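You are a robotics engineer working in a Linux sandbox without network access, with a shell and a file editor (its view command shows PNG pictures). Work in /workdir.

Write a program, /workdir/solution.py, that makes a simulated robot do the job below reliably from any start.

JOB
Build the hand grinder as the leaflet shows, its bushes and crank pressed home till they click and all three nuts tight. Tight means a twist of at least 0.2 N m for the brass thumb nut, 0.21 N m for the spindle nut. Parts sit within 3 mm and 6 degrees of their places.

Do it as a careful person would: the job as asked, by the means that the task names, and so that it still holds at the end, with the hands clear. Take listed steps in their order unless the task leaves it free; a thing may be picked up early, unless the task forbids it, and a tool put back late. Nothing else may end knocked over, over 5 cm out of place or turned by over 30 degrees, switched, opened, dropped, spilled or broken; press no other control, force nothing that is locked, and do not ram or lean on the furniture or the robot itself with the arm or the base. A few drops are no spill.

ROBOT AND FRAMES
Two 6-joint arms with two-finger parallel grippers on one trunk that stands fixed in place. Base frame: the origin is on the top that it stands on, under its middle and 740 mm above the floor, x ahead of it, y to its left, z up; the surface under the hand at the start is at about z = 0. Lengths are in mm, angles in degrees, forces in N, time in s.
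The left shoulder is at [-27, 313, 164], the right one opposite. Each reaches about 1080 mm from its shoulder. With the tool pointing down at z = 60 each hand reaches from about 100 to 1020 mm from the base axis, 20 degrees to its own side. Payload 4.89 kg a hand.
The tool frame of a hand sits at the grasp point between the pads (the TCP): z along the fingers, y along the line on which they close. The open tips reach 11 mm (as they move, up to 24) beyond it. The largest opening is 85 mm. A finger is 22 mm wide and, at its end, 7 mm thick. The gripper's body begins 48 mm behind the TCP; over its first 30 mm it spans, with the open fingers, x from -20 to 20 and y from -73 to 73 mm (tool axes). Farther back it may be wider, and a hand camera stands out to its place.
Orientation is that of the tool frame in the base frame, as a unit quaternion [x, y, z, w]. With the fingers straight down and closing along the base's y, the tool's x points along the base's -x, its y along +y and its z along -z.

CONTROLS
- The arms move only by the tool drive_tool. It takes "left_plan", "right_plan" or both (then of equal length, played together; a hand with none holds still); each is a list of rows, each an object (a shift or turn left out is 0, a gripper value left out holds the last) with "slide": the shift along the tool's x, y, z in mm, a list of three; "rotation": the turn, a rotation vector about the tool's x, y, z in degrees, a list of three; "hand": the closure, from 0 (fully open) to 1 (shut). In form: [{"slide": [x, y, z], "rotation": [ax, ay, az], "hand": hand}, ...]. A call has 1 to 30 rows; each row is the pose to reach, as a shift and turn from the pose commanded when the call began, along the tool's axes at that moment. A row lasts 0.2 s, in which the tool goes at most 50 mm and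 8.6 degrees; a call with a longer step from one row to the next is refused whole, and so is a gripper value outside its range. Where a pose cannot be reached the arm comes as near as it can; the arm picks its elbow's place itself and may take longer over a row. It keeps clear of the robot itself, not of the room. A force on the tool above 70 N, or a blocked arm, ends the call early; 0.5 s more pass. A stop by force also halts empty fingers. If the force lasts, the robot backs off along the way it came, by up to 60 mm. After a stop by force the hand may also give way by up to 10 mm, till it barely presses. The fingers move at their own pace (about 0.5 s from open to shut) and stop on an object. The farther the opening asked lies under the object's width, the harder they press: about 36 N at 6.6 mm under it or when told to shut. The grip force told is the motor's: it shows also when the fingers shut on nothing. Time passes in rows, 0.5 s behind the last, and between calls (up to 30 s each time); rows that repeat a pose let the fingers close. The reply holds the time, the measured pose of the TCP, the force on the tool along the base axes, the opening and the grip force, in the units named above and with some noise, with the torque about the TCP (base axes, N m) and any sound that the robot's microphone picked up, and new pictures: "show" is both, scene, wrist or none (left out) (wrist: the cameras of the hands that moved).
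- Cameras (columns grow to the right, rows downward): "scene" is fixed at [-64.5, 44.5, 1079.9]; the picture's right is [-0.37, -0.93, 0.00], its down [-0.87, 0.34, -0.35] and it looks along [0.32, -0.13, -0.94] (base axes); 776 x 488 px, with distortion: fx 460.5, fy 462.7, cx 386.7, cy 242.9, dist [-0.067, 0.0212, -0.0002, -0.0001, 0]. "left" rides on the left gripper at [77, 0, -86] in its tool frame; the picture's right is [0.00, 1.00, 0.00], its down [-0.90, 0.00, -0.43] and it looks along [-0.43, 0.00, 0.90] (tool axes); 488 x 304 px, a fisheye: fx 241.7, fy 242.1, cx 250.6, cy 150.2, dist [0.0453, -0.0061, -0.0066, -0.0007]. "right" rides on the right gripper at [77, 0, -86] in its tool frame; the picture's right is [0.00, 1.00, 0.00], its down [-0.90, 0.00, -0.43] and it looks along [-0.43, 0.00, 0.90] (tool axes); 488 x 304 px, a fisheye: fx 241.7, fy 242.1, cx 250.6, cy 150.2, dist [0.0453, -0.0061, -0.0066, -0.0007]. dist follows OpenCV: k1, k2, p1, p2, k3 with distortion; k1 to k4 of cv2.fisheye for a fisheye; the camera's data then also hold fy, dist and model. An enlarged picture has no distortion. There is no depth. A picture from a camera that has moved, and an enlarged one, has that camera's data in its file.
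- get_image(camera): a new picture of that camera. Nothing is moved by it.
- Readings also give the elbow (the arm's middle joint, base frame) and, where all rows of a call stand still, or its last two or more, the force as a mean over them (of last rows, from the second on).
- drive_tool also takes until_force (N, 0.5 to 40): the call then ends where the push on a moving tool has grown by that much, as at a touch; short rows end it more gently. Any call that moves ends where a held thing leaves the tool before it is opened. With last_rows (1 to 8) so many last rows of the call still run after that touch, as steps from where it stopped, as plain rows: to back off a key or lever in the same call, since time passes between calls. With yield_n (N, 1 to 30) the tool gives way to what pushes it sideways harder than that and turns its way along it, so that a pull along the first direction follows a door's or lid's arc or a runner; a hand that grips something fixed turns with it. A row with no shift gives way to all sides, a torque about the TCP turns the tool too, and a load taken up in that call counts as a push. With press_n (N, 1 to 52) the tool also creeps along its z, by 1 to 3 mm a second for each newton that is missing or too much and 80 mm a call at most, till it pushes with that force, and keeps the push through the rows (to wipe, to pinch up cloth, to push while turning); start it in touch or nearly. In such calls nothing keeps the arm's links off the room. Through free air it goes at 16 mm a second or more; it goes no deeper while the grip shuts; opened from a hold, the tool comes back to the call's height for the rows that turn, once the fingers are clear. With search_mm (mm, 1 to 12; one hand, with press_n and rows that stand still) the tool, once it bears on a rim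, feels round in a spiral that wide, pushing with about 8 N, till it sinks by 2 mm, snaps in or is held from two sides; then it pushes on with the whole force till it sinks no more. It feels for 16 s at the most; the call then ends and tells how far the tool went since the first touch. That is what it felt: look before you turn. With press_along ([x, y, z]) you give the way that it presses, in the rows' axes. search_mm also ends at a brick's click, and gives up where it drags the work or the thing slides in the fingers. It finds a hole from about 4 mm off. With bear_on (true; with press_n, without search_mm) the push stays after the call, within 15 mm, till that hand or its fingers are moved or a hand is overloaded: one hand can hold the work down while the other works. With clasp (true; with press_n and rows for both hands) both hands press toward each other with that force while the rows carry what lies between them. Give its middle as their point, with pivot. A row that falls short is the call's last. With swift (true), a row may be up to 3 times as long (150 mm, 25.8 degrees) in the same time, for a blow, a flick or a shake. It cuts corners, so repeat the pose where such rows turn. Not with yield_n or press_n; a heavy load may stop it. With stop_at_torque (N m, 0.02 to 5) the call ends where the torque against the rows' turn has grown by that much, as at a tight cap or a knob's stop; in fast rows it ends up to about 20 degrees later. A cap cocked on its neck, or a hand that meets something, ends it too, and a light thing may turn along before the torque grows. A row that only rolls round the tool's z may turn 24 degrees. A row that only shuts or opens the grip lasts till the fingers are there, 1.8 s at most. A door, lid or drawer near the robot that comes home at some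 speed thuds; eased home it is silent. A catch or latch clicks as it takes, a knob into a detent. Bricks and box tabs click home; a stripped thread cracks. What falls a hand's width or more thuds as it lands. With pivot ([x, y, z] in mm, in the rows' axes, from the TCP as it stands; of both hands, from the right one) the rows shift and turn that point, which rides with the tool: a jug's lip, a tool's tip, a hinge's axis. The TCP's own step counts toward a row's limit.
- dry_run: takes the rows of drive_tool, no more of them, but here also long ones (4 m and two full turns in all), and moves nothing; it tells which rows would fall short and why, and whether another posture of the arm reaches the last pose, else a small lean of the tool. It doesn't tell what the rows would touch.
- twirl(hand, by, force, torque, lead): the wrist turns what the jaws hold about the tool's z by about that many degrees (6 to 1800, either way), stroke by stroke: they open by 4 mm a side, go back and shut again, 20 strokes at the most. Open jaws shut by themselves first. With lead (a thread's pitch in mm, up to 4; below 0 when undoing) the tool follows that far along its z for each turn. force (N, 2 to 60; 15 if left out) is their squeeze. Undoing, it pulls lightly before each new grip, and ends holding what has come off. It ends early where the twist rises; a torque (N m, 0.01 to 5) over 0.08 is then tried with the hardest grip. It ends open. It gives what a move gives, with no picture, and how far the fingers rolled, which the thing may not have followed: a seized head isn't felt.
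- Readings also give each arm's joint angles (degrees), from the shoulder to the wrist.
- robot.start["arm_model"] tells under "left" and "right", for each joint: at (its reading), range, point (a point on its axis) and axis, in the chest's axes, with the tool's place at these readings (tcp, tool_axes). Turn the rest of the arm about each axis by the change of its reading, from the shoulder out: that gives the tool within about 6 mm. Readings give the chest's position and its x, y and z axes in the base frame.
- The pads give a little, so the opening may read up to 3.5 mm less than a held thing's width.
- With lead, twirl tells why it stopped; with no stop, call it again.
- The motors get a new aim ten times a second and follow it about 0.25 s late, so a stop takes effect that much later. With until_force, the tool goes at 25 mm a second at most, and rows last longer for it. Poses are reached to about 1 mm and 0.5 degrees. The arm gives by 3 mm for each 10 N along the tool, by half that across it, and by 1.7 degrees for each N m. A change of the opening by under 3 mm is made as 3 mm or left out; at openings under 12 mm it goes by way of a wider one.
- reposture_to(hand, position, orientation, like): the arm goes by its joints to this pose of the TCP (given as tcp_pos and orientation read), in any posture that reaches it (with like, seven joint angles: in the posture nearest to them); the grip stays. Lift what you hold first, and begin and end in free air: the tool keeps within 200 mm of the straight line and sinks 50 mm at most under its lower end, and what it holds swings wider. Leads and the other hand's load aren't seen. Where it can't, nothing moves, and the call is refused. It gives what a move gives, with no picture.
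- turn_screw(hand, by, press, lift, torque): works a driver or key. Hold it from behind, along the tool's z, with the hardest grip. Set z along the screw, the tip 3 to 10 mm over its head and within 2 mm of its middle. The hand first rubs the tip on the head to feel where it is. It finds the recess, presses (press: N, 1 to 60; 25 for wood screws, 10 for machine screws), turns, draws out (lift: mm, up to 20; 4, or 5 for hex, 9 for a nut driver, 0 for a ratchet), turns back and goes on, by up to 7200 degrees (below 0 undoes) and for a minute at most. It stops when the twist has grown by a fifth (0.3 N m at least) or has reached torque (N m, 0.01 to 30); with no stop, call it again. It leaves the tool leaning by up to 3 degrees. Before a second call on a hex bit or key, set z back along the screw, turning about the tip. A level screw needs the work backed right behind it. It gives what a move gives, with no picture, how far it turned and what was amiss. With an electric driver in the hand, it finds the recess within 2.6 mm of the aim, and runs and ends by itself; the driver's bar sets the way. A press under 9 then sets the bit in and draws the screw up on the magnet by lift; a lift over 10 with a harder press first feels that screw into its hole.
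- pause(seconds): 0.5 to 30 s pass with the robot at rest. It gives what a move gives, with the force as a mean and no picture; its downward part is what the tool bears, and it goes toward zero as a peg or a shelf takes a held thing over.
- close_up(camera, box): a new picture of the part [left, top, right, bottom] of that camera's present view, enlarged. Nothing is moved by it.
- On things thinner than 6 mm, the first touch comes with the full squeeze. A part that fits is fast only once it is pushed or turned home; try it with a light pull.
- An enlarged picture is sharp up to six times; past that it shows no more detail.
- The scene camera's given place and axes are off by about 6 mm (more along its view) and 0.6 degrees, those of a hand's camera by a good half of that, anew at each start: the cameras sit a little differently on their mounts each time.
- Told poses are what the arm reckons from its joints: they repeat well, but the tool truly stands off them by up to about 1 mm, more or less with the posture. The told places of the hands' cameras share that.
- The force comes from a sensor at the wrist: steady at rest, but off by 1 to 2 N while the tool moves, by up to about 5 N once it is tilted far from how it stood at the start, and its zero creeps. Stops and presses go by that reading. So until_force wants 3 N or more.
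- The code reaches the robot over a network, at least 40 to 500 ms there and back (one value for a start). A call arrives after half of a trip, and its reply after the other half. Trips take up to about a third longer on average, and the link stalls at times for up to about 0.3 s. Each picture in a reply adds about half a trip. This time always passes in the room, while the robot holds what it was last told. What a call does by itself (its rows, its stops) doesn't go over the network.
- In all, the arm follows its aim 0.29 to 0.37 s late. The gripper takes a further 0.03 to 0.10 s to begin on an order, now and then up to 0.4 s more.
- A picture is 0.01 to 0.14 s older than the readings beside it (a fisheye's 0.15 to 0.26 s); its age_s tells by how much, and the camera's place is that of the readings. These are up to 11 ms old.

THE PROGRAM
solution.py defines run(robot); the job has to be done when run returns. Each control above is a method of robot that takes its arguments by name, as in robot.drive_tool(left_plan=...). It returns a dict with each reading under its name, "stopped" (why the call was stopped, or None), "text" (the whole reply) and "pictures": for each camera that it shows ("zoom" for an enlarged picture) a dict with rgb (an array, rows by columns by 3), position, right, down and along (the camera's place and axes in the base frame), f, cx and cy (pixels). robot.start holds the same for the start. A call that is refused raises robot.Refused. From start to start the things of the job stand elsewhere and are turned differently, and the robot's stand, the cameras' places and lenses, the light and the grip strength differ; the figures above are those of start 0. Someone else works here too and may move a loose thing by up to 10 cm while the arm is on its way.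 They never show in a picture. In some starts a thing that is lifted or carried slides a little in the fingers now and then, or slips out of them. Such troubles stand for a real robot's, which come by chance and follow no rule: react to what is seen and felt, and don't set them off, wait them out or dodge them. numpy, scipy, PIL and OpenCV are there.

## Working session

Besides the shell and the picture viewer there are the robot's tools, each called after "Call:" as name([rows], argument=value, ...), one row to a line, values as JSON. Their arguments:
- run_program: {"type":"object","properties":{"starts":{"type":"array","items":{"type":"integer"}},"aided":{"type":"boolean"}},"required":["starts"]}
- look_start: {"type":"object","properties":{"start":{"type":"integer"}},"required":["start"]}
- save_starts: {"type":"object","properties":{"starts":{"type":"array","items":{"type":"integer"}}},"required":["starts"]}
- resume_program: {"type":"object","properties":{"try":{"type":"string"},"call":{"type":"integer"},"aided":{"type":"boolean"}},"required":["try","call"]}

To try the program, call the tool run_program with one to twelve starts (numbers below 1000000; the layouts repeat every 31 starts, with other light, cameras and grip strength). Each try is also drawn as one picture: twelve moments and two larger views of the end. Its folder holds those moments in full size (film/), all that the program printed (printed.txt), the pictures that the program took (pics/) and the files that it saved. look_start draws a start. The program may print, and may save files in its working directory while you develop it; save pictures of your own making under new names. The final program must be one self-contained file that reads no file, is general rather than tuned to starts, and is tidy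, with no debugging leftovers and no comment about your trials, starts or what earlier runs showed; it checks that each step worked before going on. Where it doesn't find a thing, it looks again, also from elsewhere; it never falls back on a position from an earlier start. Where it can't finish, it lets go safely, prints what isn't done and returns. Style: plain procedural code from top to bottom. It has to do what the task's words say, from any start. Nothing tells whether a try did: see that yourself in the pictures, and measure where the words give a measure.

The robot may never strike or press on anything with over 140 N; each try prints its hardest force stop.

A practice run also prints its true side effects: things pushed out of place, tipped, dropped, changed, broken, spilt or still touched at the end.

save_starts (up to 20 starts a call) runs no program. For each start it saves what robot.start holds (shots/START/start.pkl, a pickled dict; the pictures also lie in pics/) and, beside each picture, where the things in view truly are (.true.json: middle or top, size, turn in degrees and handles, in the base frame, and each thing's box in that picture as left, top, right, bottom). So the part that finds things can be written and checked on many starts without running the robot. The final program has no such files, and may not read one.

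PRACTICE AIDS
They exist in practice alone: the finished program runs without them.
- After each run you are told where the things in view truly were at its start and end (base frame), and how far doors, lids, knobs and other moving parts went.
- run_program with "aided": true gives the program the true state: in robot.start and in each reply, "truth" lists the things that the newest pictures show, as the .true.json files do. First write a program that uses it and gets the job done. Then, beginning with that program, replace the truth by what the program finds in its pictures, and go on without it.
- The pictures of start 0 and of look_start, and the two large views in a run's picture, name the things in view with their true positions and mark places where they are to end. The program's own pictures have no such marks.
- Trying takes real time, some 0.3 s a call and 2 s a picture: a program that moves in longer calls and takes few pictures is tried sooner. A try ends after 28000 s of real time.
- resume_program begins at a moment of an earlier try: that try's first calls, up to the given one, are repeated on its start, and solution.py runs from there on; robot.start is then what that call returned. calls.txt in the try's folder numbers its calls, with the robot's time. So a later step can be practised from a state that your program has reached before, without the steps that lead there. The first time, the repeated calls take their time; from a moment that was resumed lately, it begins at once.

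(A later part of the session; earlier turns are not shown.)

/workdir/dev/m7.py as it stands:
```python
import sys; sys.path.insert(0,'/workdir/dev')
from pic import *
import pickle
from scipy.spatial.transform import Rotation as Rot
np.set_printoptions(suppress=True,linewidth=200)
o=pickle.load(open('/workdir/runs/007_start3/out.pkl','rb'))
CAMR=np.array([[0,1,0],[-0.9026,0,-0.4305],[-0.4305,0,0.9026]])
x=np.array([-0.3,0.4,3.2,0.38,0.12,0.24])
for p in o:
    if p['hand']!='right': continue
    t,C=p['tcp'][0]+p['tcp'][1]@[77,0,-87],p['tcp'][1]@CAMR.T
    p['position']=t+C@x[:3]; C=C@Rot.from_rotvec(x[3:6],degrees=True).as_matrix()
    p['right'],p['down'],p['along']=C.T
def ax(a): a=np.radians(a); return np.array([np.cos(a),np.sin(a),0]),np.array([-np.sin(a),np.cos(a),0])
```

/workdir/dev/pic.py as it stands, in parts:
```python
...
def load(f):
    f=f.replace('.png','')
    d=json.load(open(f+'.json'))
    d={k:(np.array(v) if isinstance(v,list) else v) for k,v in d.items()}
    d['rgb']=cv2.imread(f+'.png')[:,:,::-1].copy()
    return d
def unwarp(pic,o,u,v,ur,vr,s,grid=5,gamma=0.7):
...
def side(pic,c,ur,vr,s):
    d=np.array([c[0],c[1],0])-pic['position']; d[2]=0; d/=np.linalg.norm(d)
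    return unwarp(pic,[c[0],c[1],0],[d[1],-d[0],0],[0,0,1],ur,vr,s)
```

View /workdir/tmp/a.png

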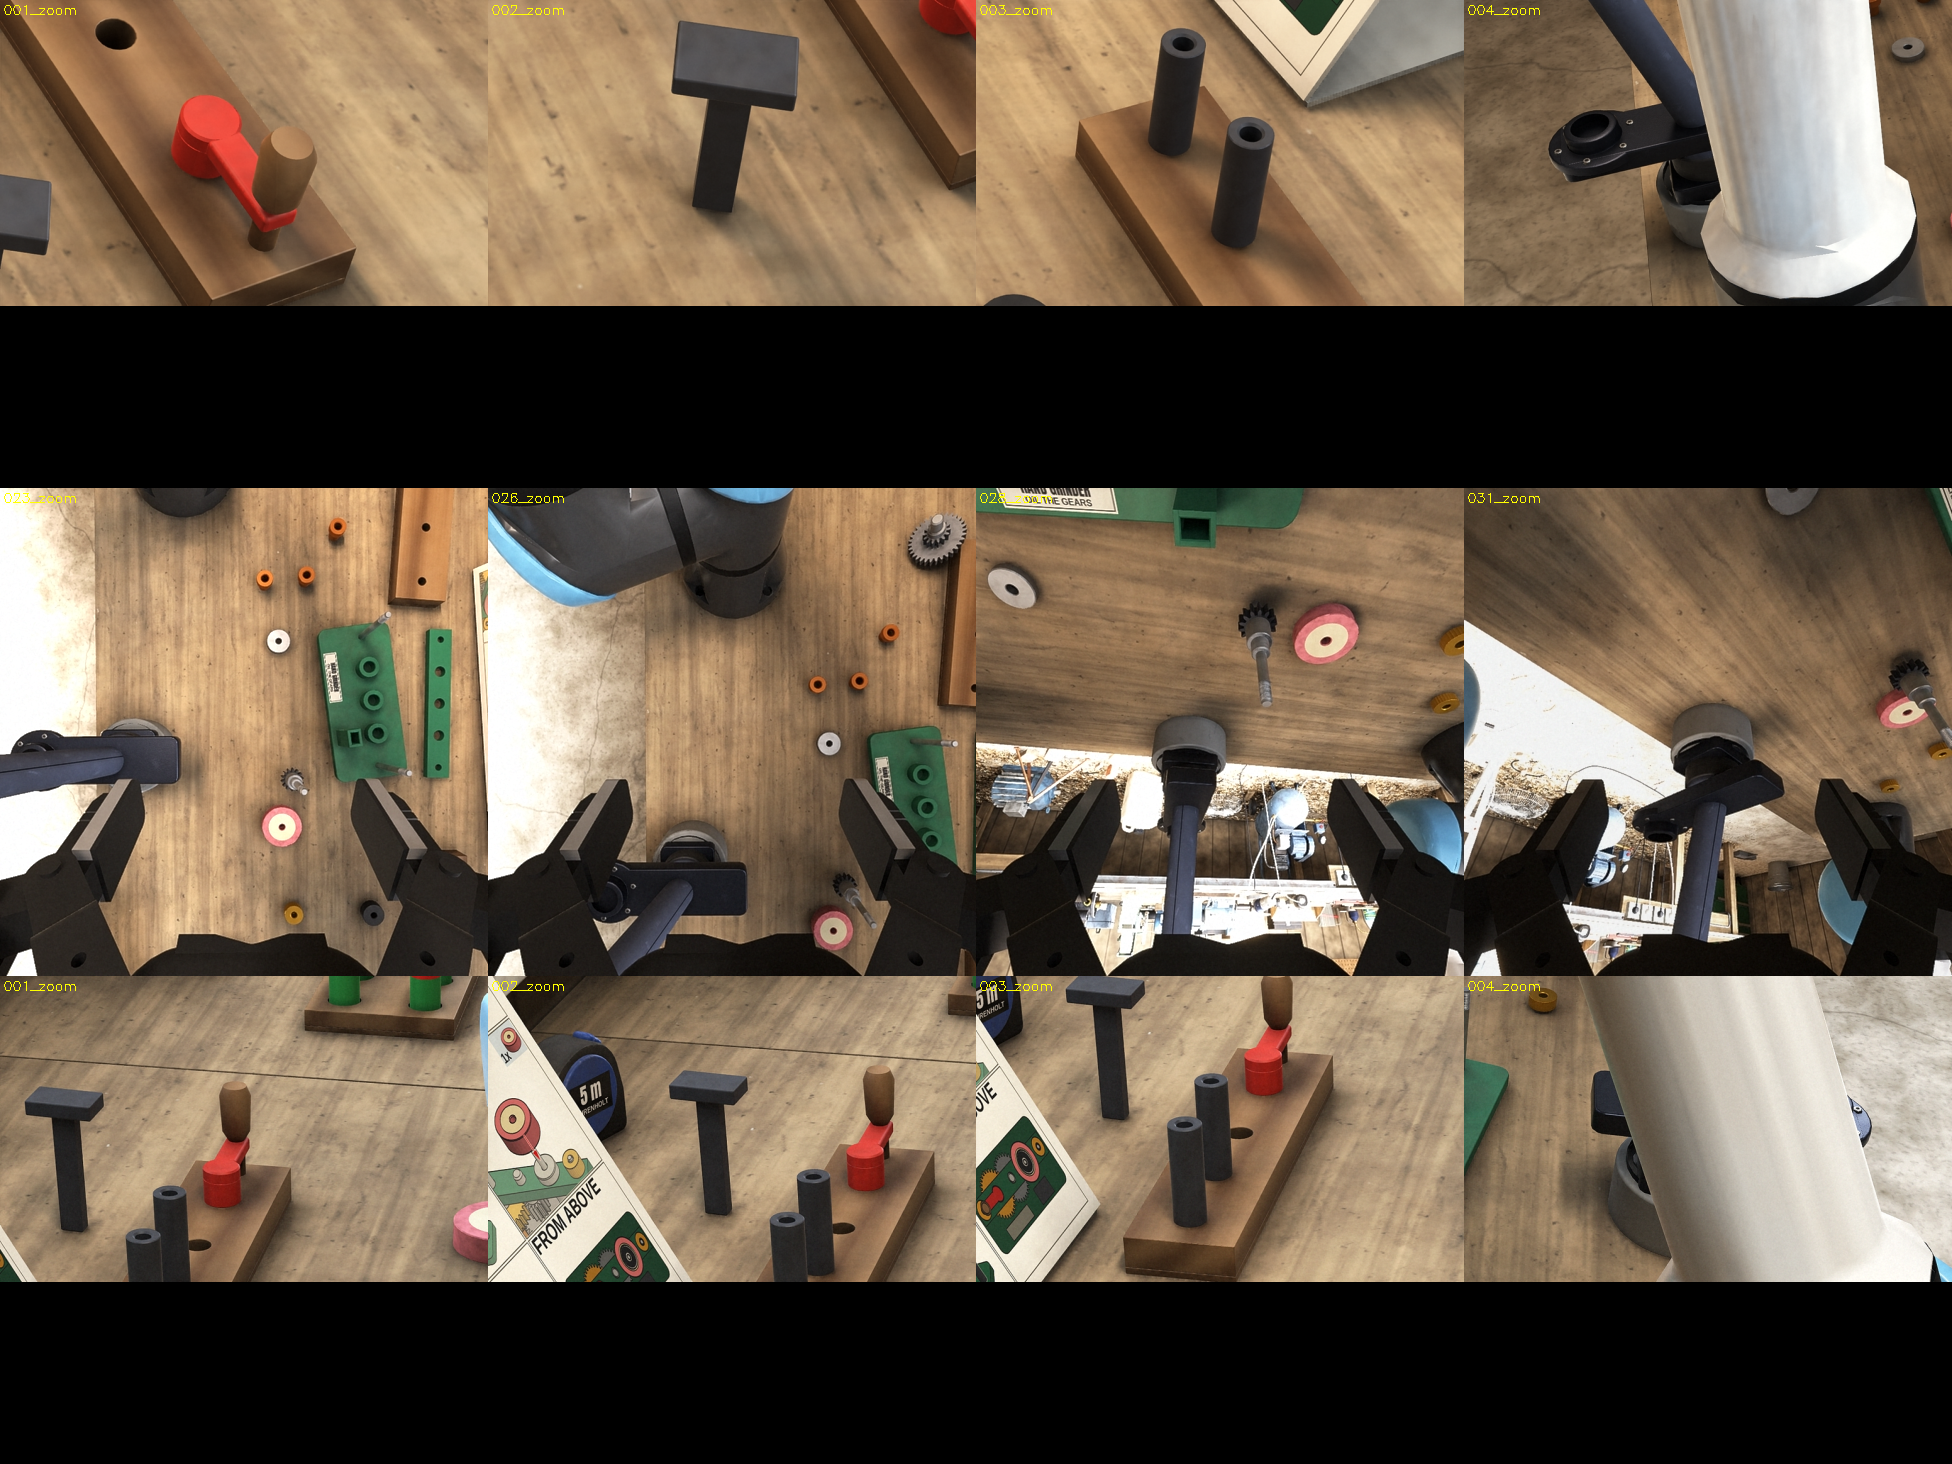

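```bash
cd /workdir; python3 - <<'E'
import sys; sys.path.insert(0,'/workdir/dev')
from m7 import *
ims=[]
for i in (32,36,38):
    t,R=o[i]['other']; ims.append(unwarp(o[i],t,R[:,1],R[:,2],(-80,80),(-170,35),3.6,grid=10,gamma=.45))
t,R=o[31]['other']; a=unwarp(o[31],t,R[:,0],R[:,2],(-70,120),(-170,35),3.6,grid=10,gamma=.45)
d='/workdir/runs/008_start6/pics/'
b=side(load(d+'002_zoom'),(320,-368),(-35,35),(-10,100),6.7)
d='/workdir/runs/008_start4/pics/'
c=side(load(d+'001_zoom'),(439,-547),(-30,30),(10,100),8.2)
top=np.hstack(ims); bot=np.hstack([x[:735] for x in (a,b,c)])
W=max(top.shape[1],bot.shape[1]); pad=lambda x:cv2.copyMakeBorder(x,0,0,0,W-x.shape[1],0)
cv2.imwrite('/workdir/tmp/a.png',np.vstack([pad(top),pad(bot)]))
E
```

```text
(no output)
```

View /workdir/tmp/a.png

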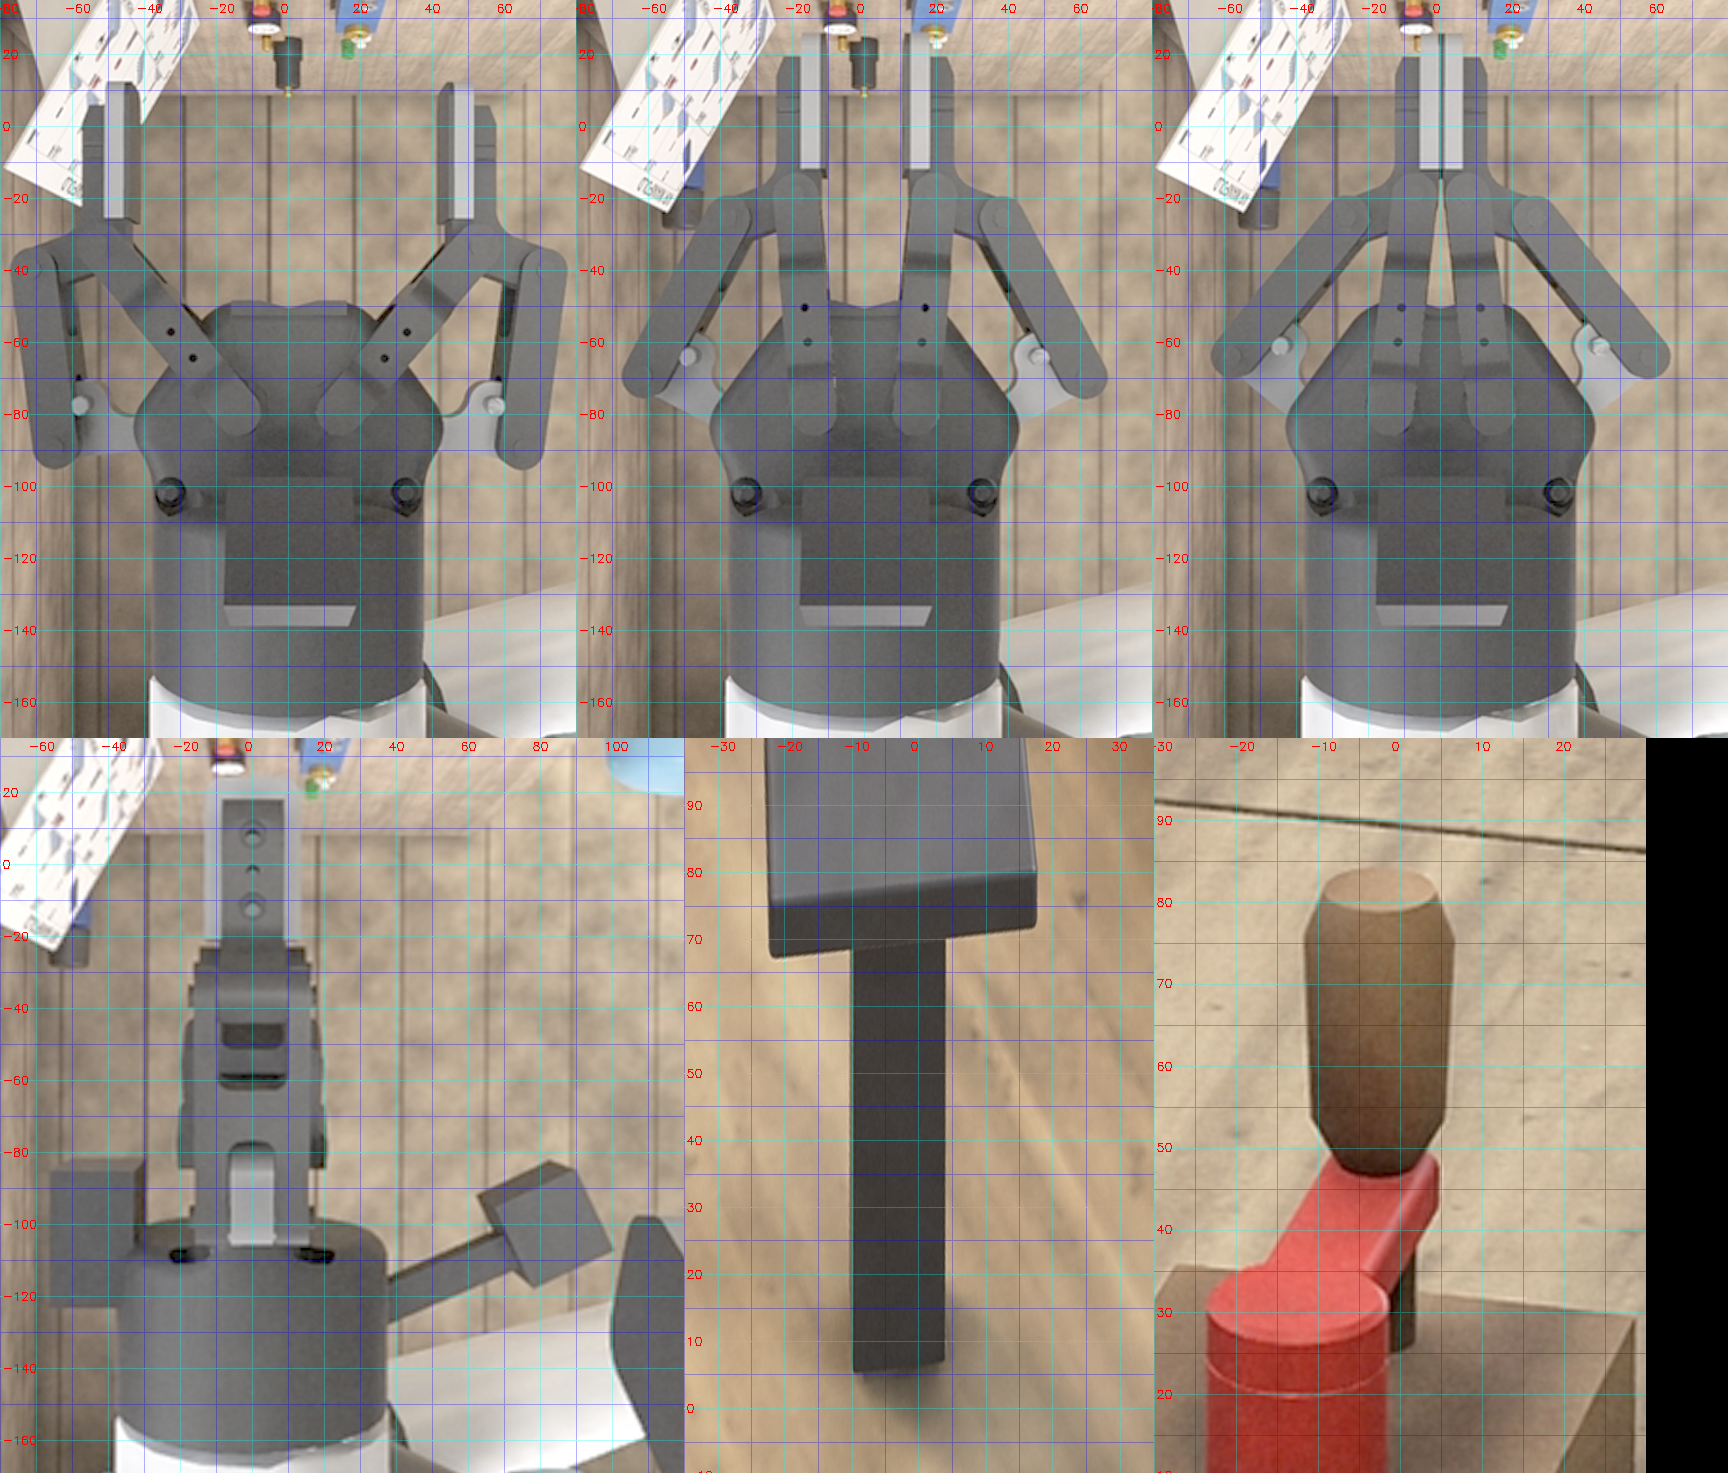

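```bash
cd /workdir; python3 - <<'E'
import sys; sys.path.insert(0,'/workdir/dev')
from m7 import *
d='/workdir/runs/006_start4/pics/'
u,v=ax(11)
a=unwarp(load(d+'006_zoom'),[521,187,26],u,v,(-36,36),(-36,36),11,gamma=1)
b=unwarp(load(d+'006_zoom'),[521,187,40],u,v,(-18,18),(-18,18),22,gamma=1)
u,v=ax(70.0)
c=unwarp(o[14],np.array([287,-31,60])+46*u-36*v,u,v,(-15,15),(-12,12),26,gamma=.7)
u,v=ax(87)
e=unwarp(o[21],np.array([456,-398,42]),-u,-v,(-15,60),(-16,16),11,gamma=1)
u,v=ax(12)
f=unwarp(o[25],np.array([420,-518,84]),u,v,(-25,25),(-16,16),8,gamma=1)
top=np.hstack([a,b]); 
bot=np.hstack([c[:620],cv2.copyMakeBorder(np.vstack([e,cv2.copyMakeBorder(f,0,0,0,e.shape[1]-f.shape[1],0)]),0,100,0,0,0)[:620]])
W=max(top.shape[1],bot.shape[1]); pad=lambda x:cv2.copyMakeBorder(x,0,0,0,W-x.shape[1],0)
cv2.imwrite('/workdir/tmp/a.png',np.vstack([pad(top),pad(bot)]))
E
```

```text
(no output)
```

View /workdir/tmp/a.png

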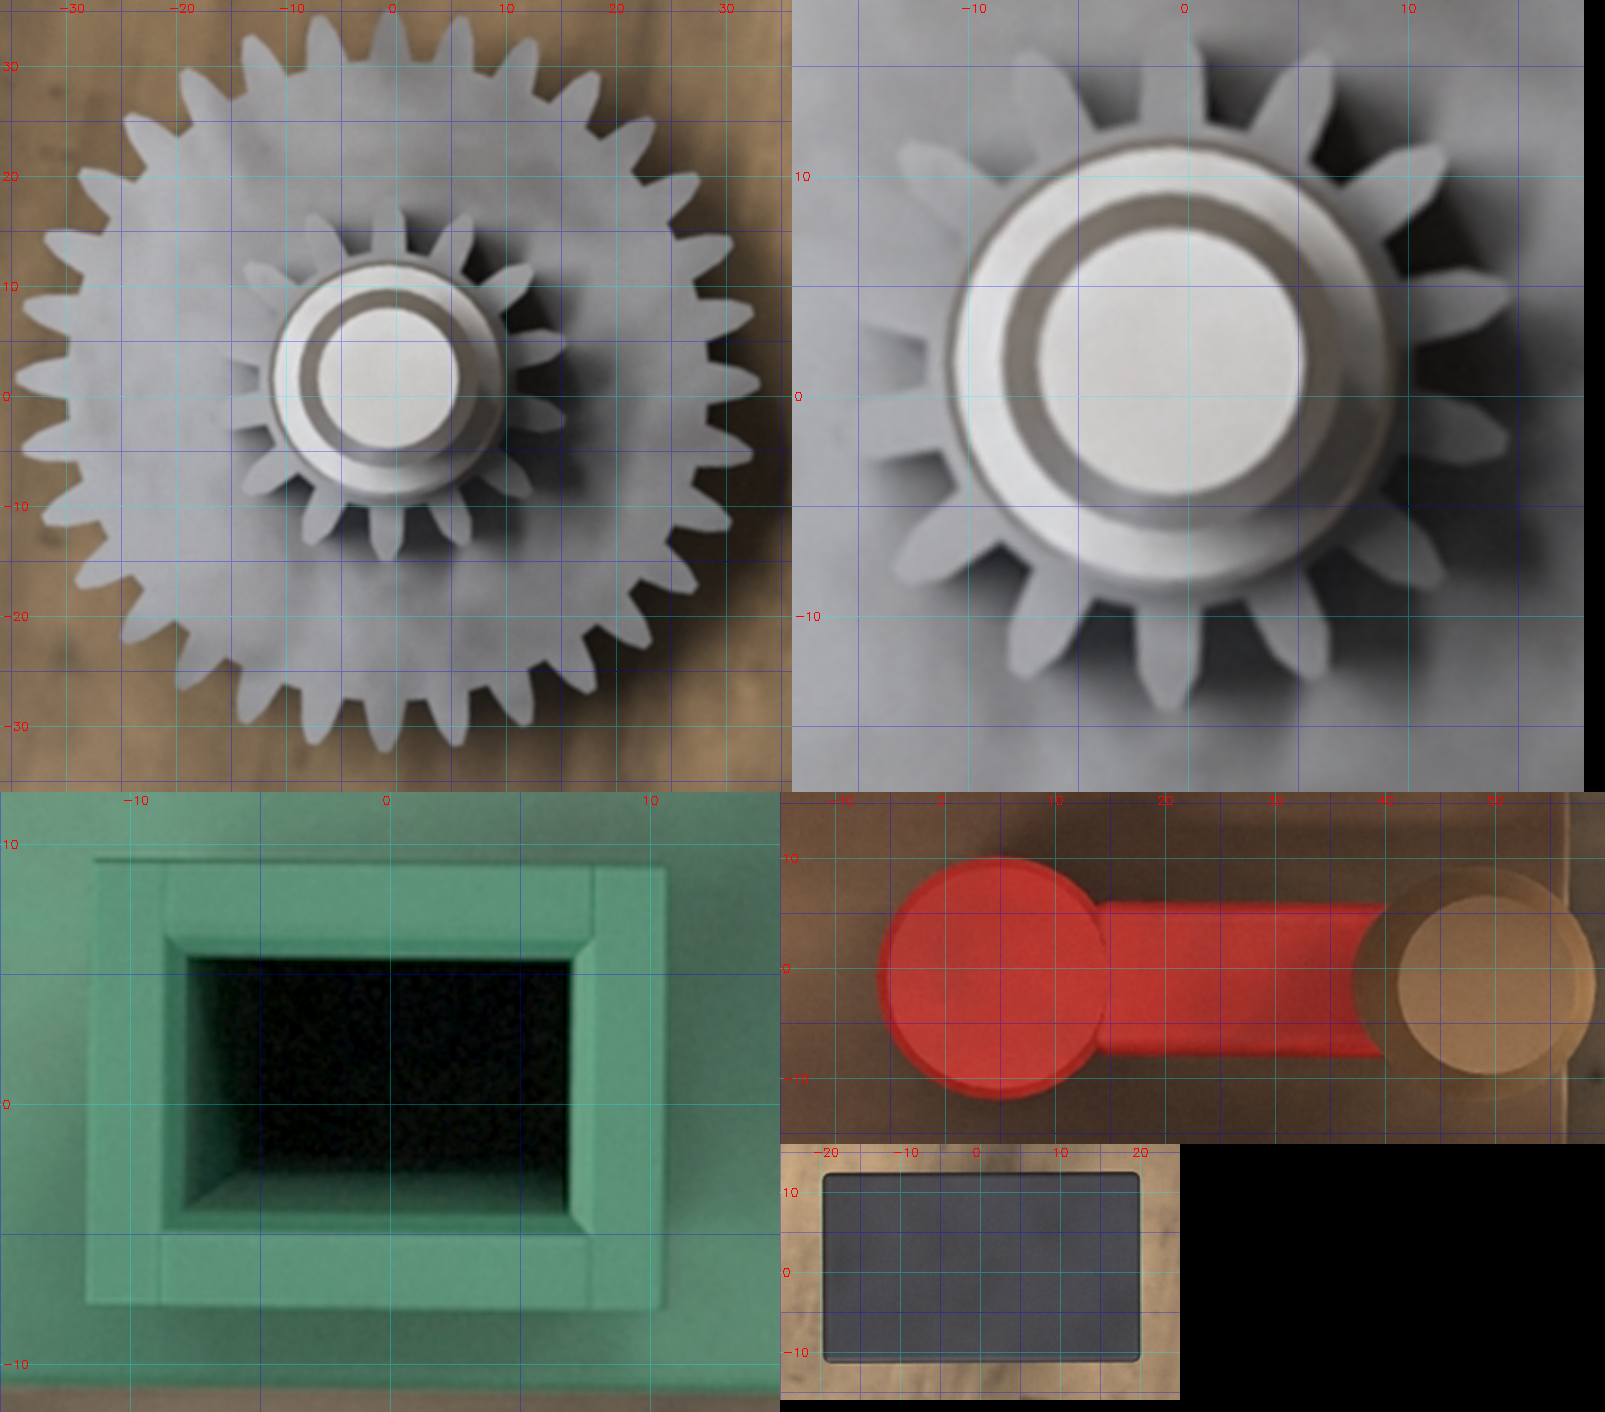

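```bash
cd /workdir; mkdir -p src; cat > src/10_shapes.py <<'E'
"""Builds the hand grinder of the leaflet with two arms and their hand cameras.

Lengths are in mm, angles in degrees, poses are 4 x 4 matrices in the base frame.
"""
import cv2
import numpy as np
from scipy.optimize import least_squares
from scipy.spatial.transform import Rotation

# ------------------------------------------------------------------ poses


def frame(position=(0, 0, 0), turn=(0, 0, 0)):
    """The pose with this position and rotation vector."""
    pose = np.eye(4)
    pose[:3, :3] = Rotation.from_rotvec(np.array(turn, float), degrees=True).as_matrix()
    pose[:3, 3] = position
    return pose


def apply(pose, points):
    return np.asarray(points) @ pose[:3, :3].T + pose[:3, 3]


def inverse(pose):
    back = np.eye(4)
    back[:3, :3] = pose[:3, :3].T
    back[:3, 3] = -pose[:3, 3] @ pose[:3, :3]
    return back


def turn_of(pose):
    return Rotation.from_matrix(pose[:3, :3]).as_rotvec(degrees=True)


def size(vector):
    return float(np.linalg.norm(vector))


def wrap(angle, period=360.0):
    return (angle + period / 2) % period - period / 2


def heading(vector):
    return float(np.degrees(np.arctan2(vector[1], vector[0])))


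def raised(pose, height):
    return frame((0, 0, height)) @ pose


# ------------------------------------------------------------------ shapes
# A shape is a list of upright prisms; those of colour "bore" are holes.


def bar(half_x, half_y, low, high, colour, x=0.0, y=0.0, corner=0.0, teeth=0, phase=0.0):
    return {"at": np.array([x, y]), "half": np.array([half_x, half_y]), "corner": corner,
            "low": low, "high": high, "colour": colour, "teeth": teeth, "phase": phase}


def rod(radius, low, high, colour, x=0.0, y=0.0):
    return bar(radius, radius, low, high, colour, x, y, radius)


def wheel(teeth, low, high, colour, phase=0.0):
    """A gear wheel of module 2, whose pitch radius equals its number of teeth."""
    return bar(teeth, teeth, low, high, colour, 0.0, 0.0, teeth, teeth, phase)


SHAPES = {
    "bed": [bar(110, 51, 0, 14, "green", y=-9, corner=12), bar(35.5, 9, 13.9, 14, "pale", -40.5, -47),
            bar(11.1, 8.5, 14, 60, "green", 46, -45), bar(7.4, 4.9, 14, 59.2, "bore", 46, -45)]
    + [rod(14, 14, 28, "green", x) for x in (-46, 0, 46)]
    + [rod(8, 14, 27.4, "bore", x) for x in (-46, 0, 46)]
    + [rod(4, 14, 96, "grey", x) for x in (-92, 92)],
    "bush": [rod(7.7, 0, 14, "orange"), rod(11.4, 14, 22, "orange"), rod(5.3, 0, 21.3, "bore")],
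    "pinion": [rod(5, 0, 17, "grey"), wheel(14, 17, 29, "grey"), rod(10, 29, 49, "grey"),
               rod(7, 49, 61.5, "grey"), rod(4, 61.5, 110, "grey"), rod(3, 110, 111, "grey")],
    "double gear": [rod(5, 0, 17, "grey"), wheel(32, 17, 27, "grey"), wheel(14, 27, 41, "grey", 90),
                    rod(10, 41, 49, "grey"), rod(7, 49, 66.5, "grey"), rod(5.4, 66.5, 68, "grey")],
    "drive gear": [rod(5, 0, 17, "grey"), rod(10, 17, 30, "grey"), wheel(32, 30, 40, "yellow"),
                   rod(10, 40, 49, "grey"), rod(7, 49, 76.5, "grey"), rod(5, 76.5, 91, "grey"),
                   rod(3.8, 91, 92, "grey")],
    "pillar": [rod(9, 0, 56, "grey"), rod(4.4, 0, 55.3, "bore")],
    "bridge": [bar(107, 16, 0, 10, "green")] + [rod(7.4, 0, 10, "bore", x) for x in (-46, 0, 46)]
    + [rod(4.5, 0, 10, "bore", x) for x in (-92, 92)],
    "flange": [rod(17, 0, 7.6, "grey"), rod(4.4, 0, 7.6, "bore")],
    "thumb nut": [rod(13.3, 0, 14, "yellow"), rod(4.4, 0, 13.4, "bore")],
    "stone": [rod(28, 0, 16, "pink"), rod(19, 15.9, 16, "pale"), rod(4.4, 0, 15.4, "bore")],
    "tool rest": [bar(7, 4.5, 0, 76, "grey"), bar(20, 12, 76, 84, "grey")],
    "crank": [rod(11, 0, 20, "red"), bar(22, 7, 14, 20, "red", 24), rod(9, 24, 52, "wood", 40),
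              rod(6.8, 52, 56, "wood", 40)],
    "spindle nut": [rod(15.3, 0, 15, "grey"), rod(4.4, 0, 14.4, "bore")],
}
TOOTH = np.array([(-2.3, 1.6), (-1.2, 1.5), (-0.1, 1.3), (0.8, 0.85)])  # radial place, half width
TOOTH_TIP, TOOTH_ROOT = 1.6, -2.9


def solids(shape):
    return [prism for prism in shape if prism["colour"] != "bore"]


def flat_distance(prism, xy):
    """Signed distance of points from a prism's cross-section."""
    q = np.abs(xy - prism["at"]) - prism["half"] + prism["corner"]
    outside = np.hypot(np.maximum(q[..., 0], 0), np.maximum(q[..., 1], 0))
    return outside + np.minimum(np.maximum(q[..., 0], q[..., 1]), 0) - prism["corner"]


def distance(shape, points):
    """Signed distance of points (in the shape's frame) from the shape."""
    nearest = np.full(len(points), np.inf)
    for prism in solids(shape):
        across = flat_distance(prism, points[:, :2]) - (TOOTH_TIP if prism["teeth"] else 0)
        along = np.maximum(prism["low"] - points[:, 2], points[:, 2] - prism["high"])
        outside = np.hypot(np.maximum(across, 0), np.maximum(along, 0))
        nearest = np.minimum(nearest, outside + np.minimum(np.maximum(across, along), 0))
    return nearest


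def outline(prism, step):
    """Points round a prism's cross-section, about a step apart, and their tangents."""
    points, tangents = [np.zeros((0, 2))], [np.zeros((0, 2))]
    core = prism["half"] - prism["corner"]
    if prism["corner"]:
        count = 4 * int(np.clip(prism["corner"] * 1.57 / step, 3, 20))
        angle = (np.arange(count) + 0.5) * 2 * np.pi / count
        out = np.c_[np.cos(angle), np.sin(angle)]
        points.append(np.sign(out) * core + prism["corner"] * out)
        tangents.append(np.c_[-out[:, 1], out[:, 0]])
    for k in (0, 1):
        if core[k] > 0:
            count = int(np.clip(2 * core[k] / step, 2, 40))
            for side in (-1, 1):
                line = np.full((count, 2), side * prism["half"][1 - k], float)
                line[:, k] = ((np.arange(count) + 0.5) / count * 2 - 1) * core[k]
                points.append(line)
                tangents.append(np.tile(np.eye(2)[k], (count, 1)))
    return np.vstack(points) + prism["at"], np.vstack(tangents)


def tooth_outline(prism):
    """Points on the flanks, tips and roots of a wheel's teeth, and their tangents."""
    teeth = prism["teeth"]
    flank = teeth + TOOTH[:, 0] + 1j * TOOTH[:, 1]
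    slope = np.gradient(flank) / np.abs(np.gradient(flank))
    gap = np.exp(1j * np.pi / teeth)
    points = np.r_[flank[:3], flank[:3].conj(), teeth + TOOTH_TIP, (teeth + TOOTH_ROOT) * gap]
    tangents = np.r_[slope[:3], slope[:3].conj(), 1j, 1j * gap]
    turns = np.exp(1j * (np.radians(prism["phase"]) + np.arange(teeth) * 2 * np.pi / teeth))[:, None]
    points, tangents = (turns * points).ravel(), (turns * tangents).ravel()
    return np.c_[points.real, points.imag], np.c_[tangents.real, tangents.imag]


def at_height(xy, z):
    return np.c_[xy, np.full(len(xy), float(z))]


def skin(shape, step):
    """Points all over the sides of a shape."""
    points = []
    for prism in solids(shape):
        ring = outline(prism, step)[0]
        for z in np.linspace(prism["low"], prism["high"], 2 + int((prism["high"] - prism["low"]) / step)):
            points.append(at_height(ring, z))
    return np.vstack(points)


def hidden(shape, points, eye):
    """Which points (in the shape's frame) the shape hides from the eye."""
    rays = eye - points
    rays[np.abs(rays) < 1e-9] = 1e-9
    covered = np.zeros(len(points), bool)
    for prism in solids(shape):
        a = (np.r_[prism["at"] - prism["half"], prism["low"] + 0.1] - points) / rays
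        b = (np.r_[prism["at"] + prism["half"], prism["high"] - 0.1] - points) / rays
        enter = np.maximum(np.minimum(a, b).max(1), 0)
        leave = np.minimum(np.maximum(a, b).min(1), 1)
        near = np.flatnonzero((leave > enter) & ~covered)
        if len(near):
            steps = enter[near, None] + (leave - enter)[near, None] * np.linspace(0, 1, 7)
            inside = flat_distance(prism, points[near, None, :2] + steps[..., None] * rays[near, None, :2])
            covered[near] = inside.min(1) < -0.2
    return covered


E
cat > src/30_fit.py <<'E'
# ------------------------------------------------------------------ fitting shapes to pictures
# A view is an undistorted picture with its camera's pose and the hand that is in it.


def project(view, points):
    local = apply(inverse(view["pose"]), points)
    return local[:, :2] / np.maximum(local[:, 2:], 1.0) * view["f"] + view["centre"]


def on_level(view, pixels, z):
    """Where the rays through these pixels meet the level plane at height z."""
    rays = np.c_[(np.atleast_2d(pixels) - view["centre"]) / view["f"], np.ones(len(np.atleast_2d(pixels)))]
    rays = rays @ view["pose"][:3, :3].T
    eye = view["pose"][:3, 3]
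    return eye + rays * ((z - eye[2]) / np.minimum(rays[:, 2], -0.05))[:, None]


def in_sight(view, points, blockers):
    """Which points lie inside the picture and behind none of the (shape, pose) blockers."""
    pixels = project(view, points)
    seen = np.all((pixels > 4) & (pixels < np.array(view["log"].shape[1::-1]) - 5), axis=1)
    for shape, pose in list(blockers) + view["blockers"]:
        back = inverse(pose)
        seen[seen] = ~hidden(shape, apply(back, points[seen]), apply(back, view["pose"][:3, 3]))
    return seen


def edges(view, shape, pose, others=()):
    """The points of a shape's edges that the view shows, and their tangents, in the shape's frame."""
    eye = apply(inverse(pose), view["pose"][:3, 3])
    step = 3.0 * size(eye) / view["f"]
    points, tangents, probes = [], [], []
    for prism in shape:
        ring, along = tooth_outline(prism) if prism["teeth"] else outline(prism, step)
        facing = prism["high"] if eye[2] > prism["high"] else prism["low"]
        for z in (facing,) if prism["teeth"] or prism["colour"] == "bore" else (prism["low"], prism["high"]):
            points.append(at_height(ring, z))
            tangents.append(at_height(along, 0))
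            probes.append(points[-1] + (0, 0, (0.9 if z == prism["high"] else -0.9) * (prism["colour"] == "bore")))
        if prism["teeth"] or prism["colour"] == "bore":
            continue
        to_eye = eye[:2] - prism["at"]
        if prism["corner"] == 0:
            feet = prism["half"] * np.array([(1, 1), (1, -1), (-1, 1), (-1, -1)])
        elif prism["corner"] == prism["half"].max() < size(to_eye):
            angle = np.arctan2(to_eye[1], to_eye[0]) + np.arccos(prism["corner"] / size(to_eye)) * np.array([-1, 1])
            feet = prism["corner"] * np.c_[np.cos(angle), np.sin(angle)]
        else:
            continue
        count = int(min(40, (prism["high"] - prism["low"]) * size(to_eye) / size(eye) / step))
        for z in prism["low"] + (np.arange(count) + 0.5) / max(count, 1) * (prism["high"] - prism["low"]):
            points.append(at_height(feet + prism["at"], z))
            tangents.append(np.tile([0.0, 0.0, 1.0], (len(feet), 1)))
            probes.append(points[-1])
    seen = in_sight(view, apply(pose, np.vstack(probes)), [(shape, pose)] + list(others))
    return np.vstack(points)[seen], np.vstack(tangents)[seen]


def pixels_and_normals(view, points, tangents):
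    pixels = project(view, points)
    along = project(view, points + 0.2 * tangents) - pixels
    along /= np.maximum(np.hypot(along[:, 0], along[:, 1]), 1e-9)[:, None]
    return pixels, np.c_[-along[:, 1], along[:, 0]]


def sample(image, pixels):
    pixels = pixels.astype(np.float32)
    return cv2.remap(image, pixels[..., 0], pixels[..., 1], cv2.INTER_LINEAR, borderMode=cv2.BORDER_REPLICATE)


def contrast(view, pixels, normals, reach):
    """How sharply the colour changes across each edge point, at offsets of -reach..reach pixels."""
    offsets = np.arange(-reach - 0.5, reach + 1.0)
    profile = sample(view["log"], pixels[:, None] + offsets[None, :, None] * normals[:, None])
    return np.linalg.norm(np.diff(profile, axis=1), axis=2)


def nearest_edges(view, pixels, normals, spread):
    """For each edge point the offset of the likeliest edge in the picture, and the trust in it."""
    reach = int(2.5 * spread) + 2
    slope = contrast(view, pixels, normals, reach)
    before, middle, after = slope[:, :-2], slope[:, 1:-1], slope[:, 2:]
    offset = np.arange(1 - reach, reach) + 0.5 * (after - before) / np.maximum(2 * middle - before - after, 1e-6)
    offset = np.clip(offset, -reach, reach)
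    trust = middle ** 2 / (middle ** 2 + view["faint"] ** 2) * np.exp(-0.5 * (offset / spread) ** 2)
    trust[(middle < before) | (middle < after)] = 0
    best = (np.arange(len(pixels)), trust.argmax(1))
    return offset[best], trust[best]


def support(view, shape, pose, others=()):
    """The share of the shape's visible edges that the picture bears out."""
    points, tangents = edges(view, shape, pose, others)
    if len(points) < 12:
        return 0.0
    pixels, normals = pixels_and_normals(view, apply(pose, points), tangents @ pose[:3, :3].T)
    return float(nearest_edges(view, pixels, normals, 1.0 + 0.1 * view["f"] / 300)[1].mean())


def slide_to_edges(view, shape, pose, axes, reach, others=()):
    """Tries all shifts of up to reach along two axes and gives the pose whose edges agree best."""
    points, tangents = edges(view, shape, pose, others)
    if len(points) < 12:
        return pose
    keep = slice(None, None, 1 + len(points) // 400)
    points, tangents = apply(pose, points[keep]), tangents[keep] @ pose[:3, :3].T
    pixels, normals = pixels_and_normals(view, points, tangents)
    rates = np.array([((project(view, points + axis) - pixels) * normals).sum(1) for axis in axes])
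    span = int(reach * np.hypot(*rates).max()) + 2
    slope = contrast(view, pixels, normals, span)
    slope = slope ** 2 / (slope ** 2 + 4 * view["faint"] ** 2)
    steps = np.linspace(-reach, reach, 2 * min(span, 40) + 1)
    shifts = np.array([(a, b) for a in steps for b in steps if np.hypot(a, b) <= reach])
    columns = np.clip(np.rint(shifts @ rates).astype(int) + span, 0, 2 * span)
    return frame(shifts[slope[np.arange(len(points)), columns].mean(1).argmax()] @ np.array(axes)) @ pose


def fit(views, shape, pose, give, axes=None, others=(), spreads=(3, 2, 1.5, 1, 1)):
    """Draws a shape onto the edges in the views; give is its freedom along and about the axes."""
    axes = np.eye(3) if axes is None else axes
    middle = np.mean([np.r_[p["at"], (p["low"] + p["high"]) / 2] for p in shape], axis=0)
    moved = np.zeros(6)
    for round_, spread in enumerate(spreads):
        if round_ % 3 == 0:
            shown = [(view, *edges(view, shape, pose, others)) for view in views]
        centre = apply(pose, middle)
        normal_matrix = np.diag(1.0 / np.maximum(give, 1e-4) ** 2)
        pull = -normal_matrix @ moved
        for view, points, tangents in shown:
            if len(points) < 6:
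                continue
            points = apply(pose, points)
            pixels, normals = pixels_and_normals(view, points, tangents @ pose[:3, :3].T)
            offset, trust = nearest_edges(view, pixels, normals, spread)
            rate = np.array([((project(view, points + 0.1 * axis) - pixels) * normals).sum(1) * 10
                             for axis in axes.T]).T
            rate = np.c_[rate, np.cross((points - centre) @ axes, rate) * np.pi / 180]
            normal_matrix += 0.25 * rate.T @ (rate * trust[:, None])
            pull += 0.25 * rate.T @ (offset * trust)
        change = np.linalg.solve(normal_matrix, pull)
        moved += change
        pose = frame(centre + axes @ change[:3], axes @ change[3:]) @ frame(-centre) @ pose
    return pose


E
cat > src/20_arm.py <<'E'
# ------------------------------------------------------------------ the hand and the arm

CAMERA_MOUNT = np.array([[0, -0.9026, -0.4305, 77], [1, 0, 0, 0], [0, -0.4305, 0.9026, -86], [0, 0, 0, 1.0]])


def tip_reach(gap):
    """How far the finger tips stand beyond the tool point at this opening."""
    return np.sqrt(57.5 ** 2 - (gap / 2 - 5.7) ** 2) - 33.0


def hand_shape(gap):
    """Fingers, links, body and camera of a hand, in the tool frame."""
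    tip, inner = tip_reach(gap), gap / 2
    shape = [bar(19, 20, -62, -48, "grey"), bar(19, 42, -100, -62, "grey"), rod(38.5, -200, -98, "grey"),
             bar(13, 18, -124, -82, "grey", -43), bar(19, 15, -118, -83, "grey", 81),
             bar(15, 8, -128, -104, "grey", 52)]
    for side in (-1, 1):
        shape += [bar(11, 3.5, tip - 37.5, tip, "grey", y=side * (inner + 3.5)),
                  bar(8, 3, tip - 40, tip - 6, "grey", y=side * (inner + 9.5)),
                  bar(14, 9.5, tip - 44, tip - 37.5, "grey", y=side * (inner + 10.5))]
        for k in range(5):
            inside = inner + 1 + (6 - inner) * k / 4.5
            outside = inner + 33 + (38 - inner) * min(k / 3.5, 1) * (inner < 38)
            low, high = np.array([k + 1, k]) / 5 * (-50 - tip) + tip - 44
            shape.append(bar(15.5 if k == 0 else 19.5, (outside - inside) / 2, low, high, "grey",
                             y=side * (outside + inside) / 2))
    return shape


E
cat > dev/lib.py <<'E'
import glob,sys,pickle,time,os
_src=''.join(open(f).read() for f in sorted(glob.glob('/workdir/src/*.py')))
open('/workdir/tmp/main.py','w').write(_src)
exec(compile(_src,'/workdir/tmp/main.py','exec'))
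np.set_printoptions(suppress=True,linewidth=200,precision=3)
def mkview(p,pose,tool=None,gap=85):
    rgb=p['rgb']
    log=cv2.GaussianBlur(np.log(rgb.astype(np.float32)+30),(0,0),0.8)
    return {'rgb':rgb,'log':log,'pose':pose,'f':p['f'],'centre':np.array([p['cx'],p['cy']]),'faint':0.035,'blockers':[(hand_shape(gap),tool)] if tool is not None else [],'tool':tool}
def T_of(t,R):
    T=np.eye(4);T[:3,:3]=R;T[:3,3]=t;return T
def draw(view,items,scale=2,crop=None,gamma=0.7):
    im=cv2.resize((255*(view['rgb'][:,:,::-1]/255.)**gamma).astype(np.uint8),None,fx=scale,fy=scale,interpolation=cv2.INTER_CUBIC)
    allp=[]
    for shape,pose,others in items:
        pts,tan=edges(view,shape,pose,others)
        if not len(pts): continue
        px,n=pixels_and_normals(view,apply(pose,pts),tan@pose[:3,:3].T)
        off,tr=nearest_edges(view,px,n,1.2); allp.append(px)
        for q,t in zip(px,tr):
            c=((q+.5)*scale-.5)
            cv2.circle(im,(int(c[0]*16),int(c[1]*16)),12,(0,255,255) if t>.4 else (255,0,255),-1,cv2.LINE_AA,4)
    if crop and allp:
        a=np.vstack(allp); c=((a.min(0)+a.max(0))/2*scale).astype(int); w=int((a.max(0)-a.min(0)).max()*scale/2)+20
        im=cv2.copyMakeBorder(im,w,w,w,w,0)[c[1]:c[1]+2*w,c[0]:c[0]+2*w]; im=cv2.resize(im,(crop,crop),interpolation=cv2.INTER_AREA)
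    return im
def tile(ims,cols,name='/workdir/tmp/a.png'):
    H=max(i.shape[0] for i in ims);W=max(i.shape[1] for i in ims)
    ims=[cv2.copyMakeBorder(i,0,H-i.shape[0],0,W-i.shape[1],0) for i in ims]
    while len(ims)%cols: ims.append(ims[0]*0)
    cv2.imwrite(name,np.vstack([np.hstack(ims[i:i+cols]) for i in range(0,len(ims),cols)]))
E
cat > dev/dims_bed.py <<'E'
import sys; sys.path.insert(0,'/workdir/dev')
from lib import *
o=pickle.load(open('/workdir/runs/007_start3/out.pkl','rb'))
tools=[T_of(*p['tcp']) for p in o]
x0=np.array([-0.3,0.4,2.2,0.38,0.12,0.24])
idx=list(range(16))
views=[mkview(o[i],tools[i]@CAMERA_MOUNT@frame(x0[:3],x0[3:]),tools[i]) for i in idx]
bed0=frame((287,-31,0),(0,0,70))@frame((0,9,0))
t0=time.time()
names='plate_hx plate_hy plate_y corner top lab_hx lab_hy lab_x lab_y sock_hx sock_hy sock_y sock_top boss_r boss_top bore_r bore_top stud_r stud_top sh_hx sh_hy sock_x'.split()
d0=np.array([110,51,-9,12,14,35.5,9,-40.5,-47,11.1,8.5,-45,60,14,28,8,27.4,4,96,7.4,4.9,46.])
def shape(d):
    g=dict(zip(names,d))
    return [bar(g['plate_hx'],g['plate_hy'],0,g['top'],'green',y=g['plate_y'],corner=g['corner']),bar(g['lab_hx'],g['lab_hy'],g['top']-.1,g['top'],'pale',g['lab_x'],g['lab_y']),
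      bar(g['sock_hx'],g['sock_hy'],g['top'],g['sock_top'],'green',g['sock_x'],g['sock_y']),bar(g['sh_hx'],g['sh_hy'],14,g['sock_top']-.8,'bore',g['sock_x'],g['sock_y'])]+[rod(g['boss_r'],g['top'],g['boss_top'],'green',x) for x in (-46,0,46)]+[rod(g['bore_r'],14,g['bore_top'],'bore',x) for x in (-46,0,46)]+[rod(4,g['top'],g['stud_top'],'grey',x) for x in (-92,92)]
bed=fit(views[:6],shape(d0),bed0,[5,5,0,0,0,3]); print(bed[:3,3],turn_of(bed),time.time()-t0)
import lib
# numeric derivatives with a frozen sampling
X=np.r_[x0,np.zeros(6),d0]
def pts_all(X,frozen):
    out=[]
    sh=shape(X[12:]); B=frame(X[6:9])@bed@frame((0,0,0),X[9:12])
    for v,(P,Tn,J) in zip(views,frozen):
        v['pose']=v['tool']@CAMERA_MOUNT@frame(X[:3],X[3:6])
        out.append((apply(B,P+J@(X[12:]-dref)),Tn@B[:3,:3].T))
    return out,B
for it,spread in enumerate((3,2,1.5,1,1,1)):
    dref=X[12:].copy(); B=frame(X[6:9])@bed@frame((0,0,0),X[9:12]); frozen=[]
    for v in views:
        v['pose']=v['tool']@CAMERA_MOUNT@frame(X[:3],X[3:6])
        P,Tn=edges(v,shape(dref),B); J=np.zeros((len(P),3,len(dref)))
        for k in range(len(dref)):
            for eps in (1e-6,-1e-6):
                d=dref.copy(); d[k]+=eps; Q,_=edges(v,shape(d),B)
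                if len(Q)==len(P): J[:,:,k]=(Q-P)/eps; break
        frozen.append((P,Tn,J))
    cur,_=pts_all(X,frozen); M=[]
    for v,(P,Tn) in zip(views,cur):
        px,n=pixels_and_normals(v,P,Tn); off,tr=nearest_edges(v,px,n,spread); M.append((px+n*off[:,None],n,np.sqrt(tr)))
    def res(Y):
        cur,_=pts_all(Y[:len(X)],frozen); e=Y[len(X):].reshape(-1,2)
        return np.r_[np.concatenate([((project(v,P)+e[i]*v['f']/400-t)*n).sum(1)*w for i,(v,(P,_),(t,n,w)) in enumerate(zip(views,cur,M))]),(Y[12:len(X)]-d0)*.5,e.ravel()*3]
    f=least_squares(res,np.r_[X,np.zeros(2*len(views))]); X=f.x[:len(X)]
    print(X[:12],np.std(f.fun),np.mean([np.mean(m[2]**2) for m in M]))
print({n:round(float(v),2) for n,v in zip(names,X[12:])}); print(f.x[len(X):].reshape(-1,2).T)
_,B=pts_all(X,frozen)
tile([draw(views[i],[(shape(X[12:]),B,())]) for i in (1,7,11,15)],2)
pickle.dump(X[:6],open('/workdir/tmp/cal7b.pkl','wb'))
E
python3 dev/dims_bed.py
```

```text
[278.543 -27.922   0.   ] [ 0.  0. 70.] 0.04523754119873047Traceback (most recent call last):
  File "/workdir/dev/dims_bed.py", line 39, in <module>
    px,n=pixels_and_normals(v,P,Tn); off,tr=nearest_edges(v,px,n,spread); M.append((px+n*off[:,None],n,np.sqrt(tr)))
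                                            ~~~~~~~~~~~~~^^^^^^^^^^^^^^^
  File "/workdir/tmp/main.py", line 296, in nearest_edges
    slope = contrast(view, pixels, normals, reach)
  File "/workdir/tmp/main.py", line 289, in contrast
    profile = sample(view["log"], pixels[:, None] + offsets[None, :, None] * normals[:, None])
  File "/workdir/tmp/main.py", line 283, in sample
    return cv2.remap(image, pixels[..., 0], pixels[..., 1], cv2.INTER_LINEAR, borderMode=cv2.BORDER_REPLICATE)
           ~~~~~~~~~^^^^^^^^^^^^^^^^^^^^^^^^^^^^^^^^^^^^^^^^^^^^^^^^^^^^^^^^^^^^^^^^^^^^^^^^^^^^^^^^^^^^^^^^^^
cv2.error: OpenCV(4.12.0) /io/opencv/modules/imgproc/src/imgwarp.cpp:1703: error: (-215:Assertion failed) !_map1.empty() in function 'remap'
```

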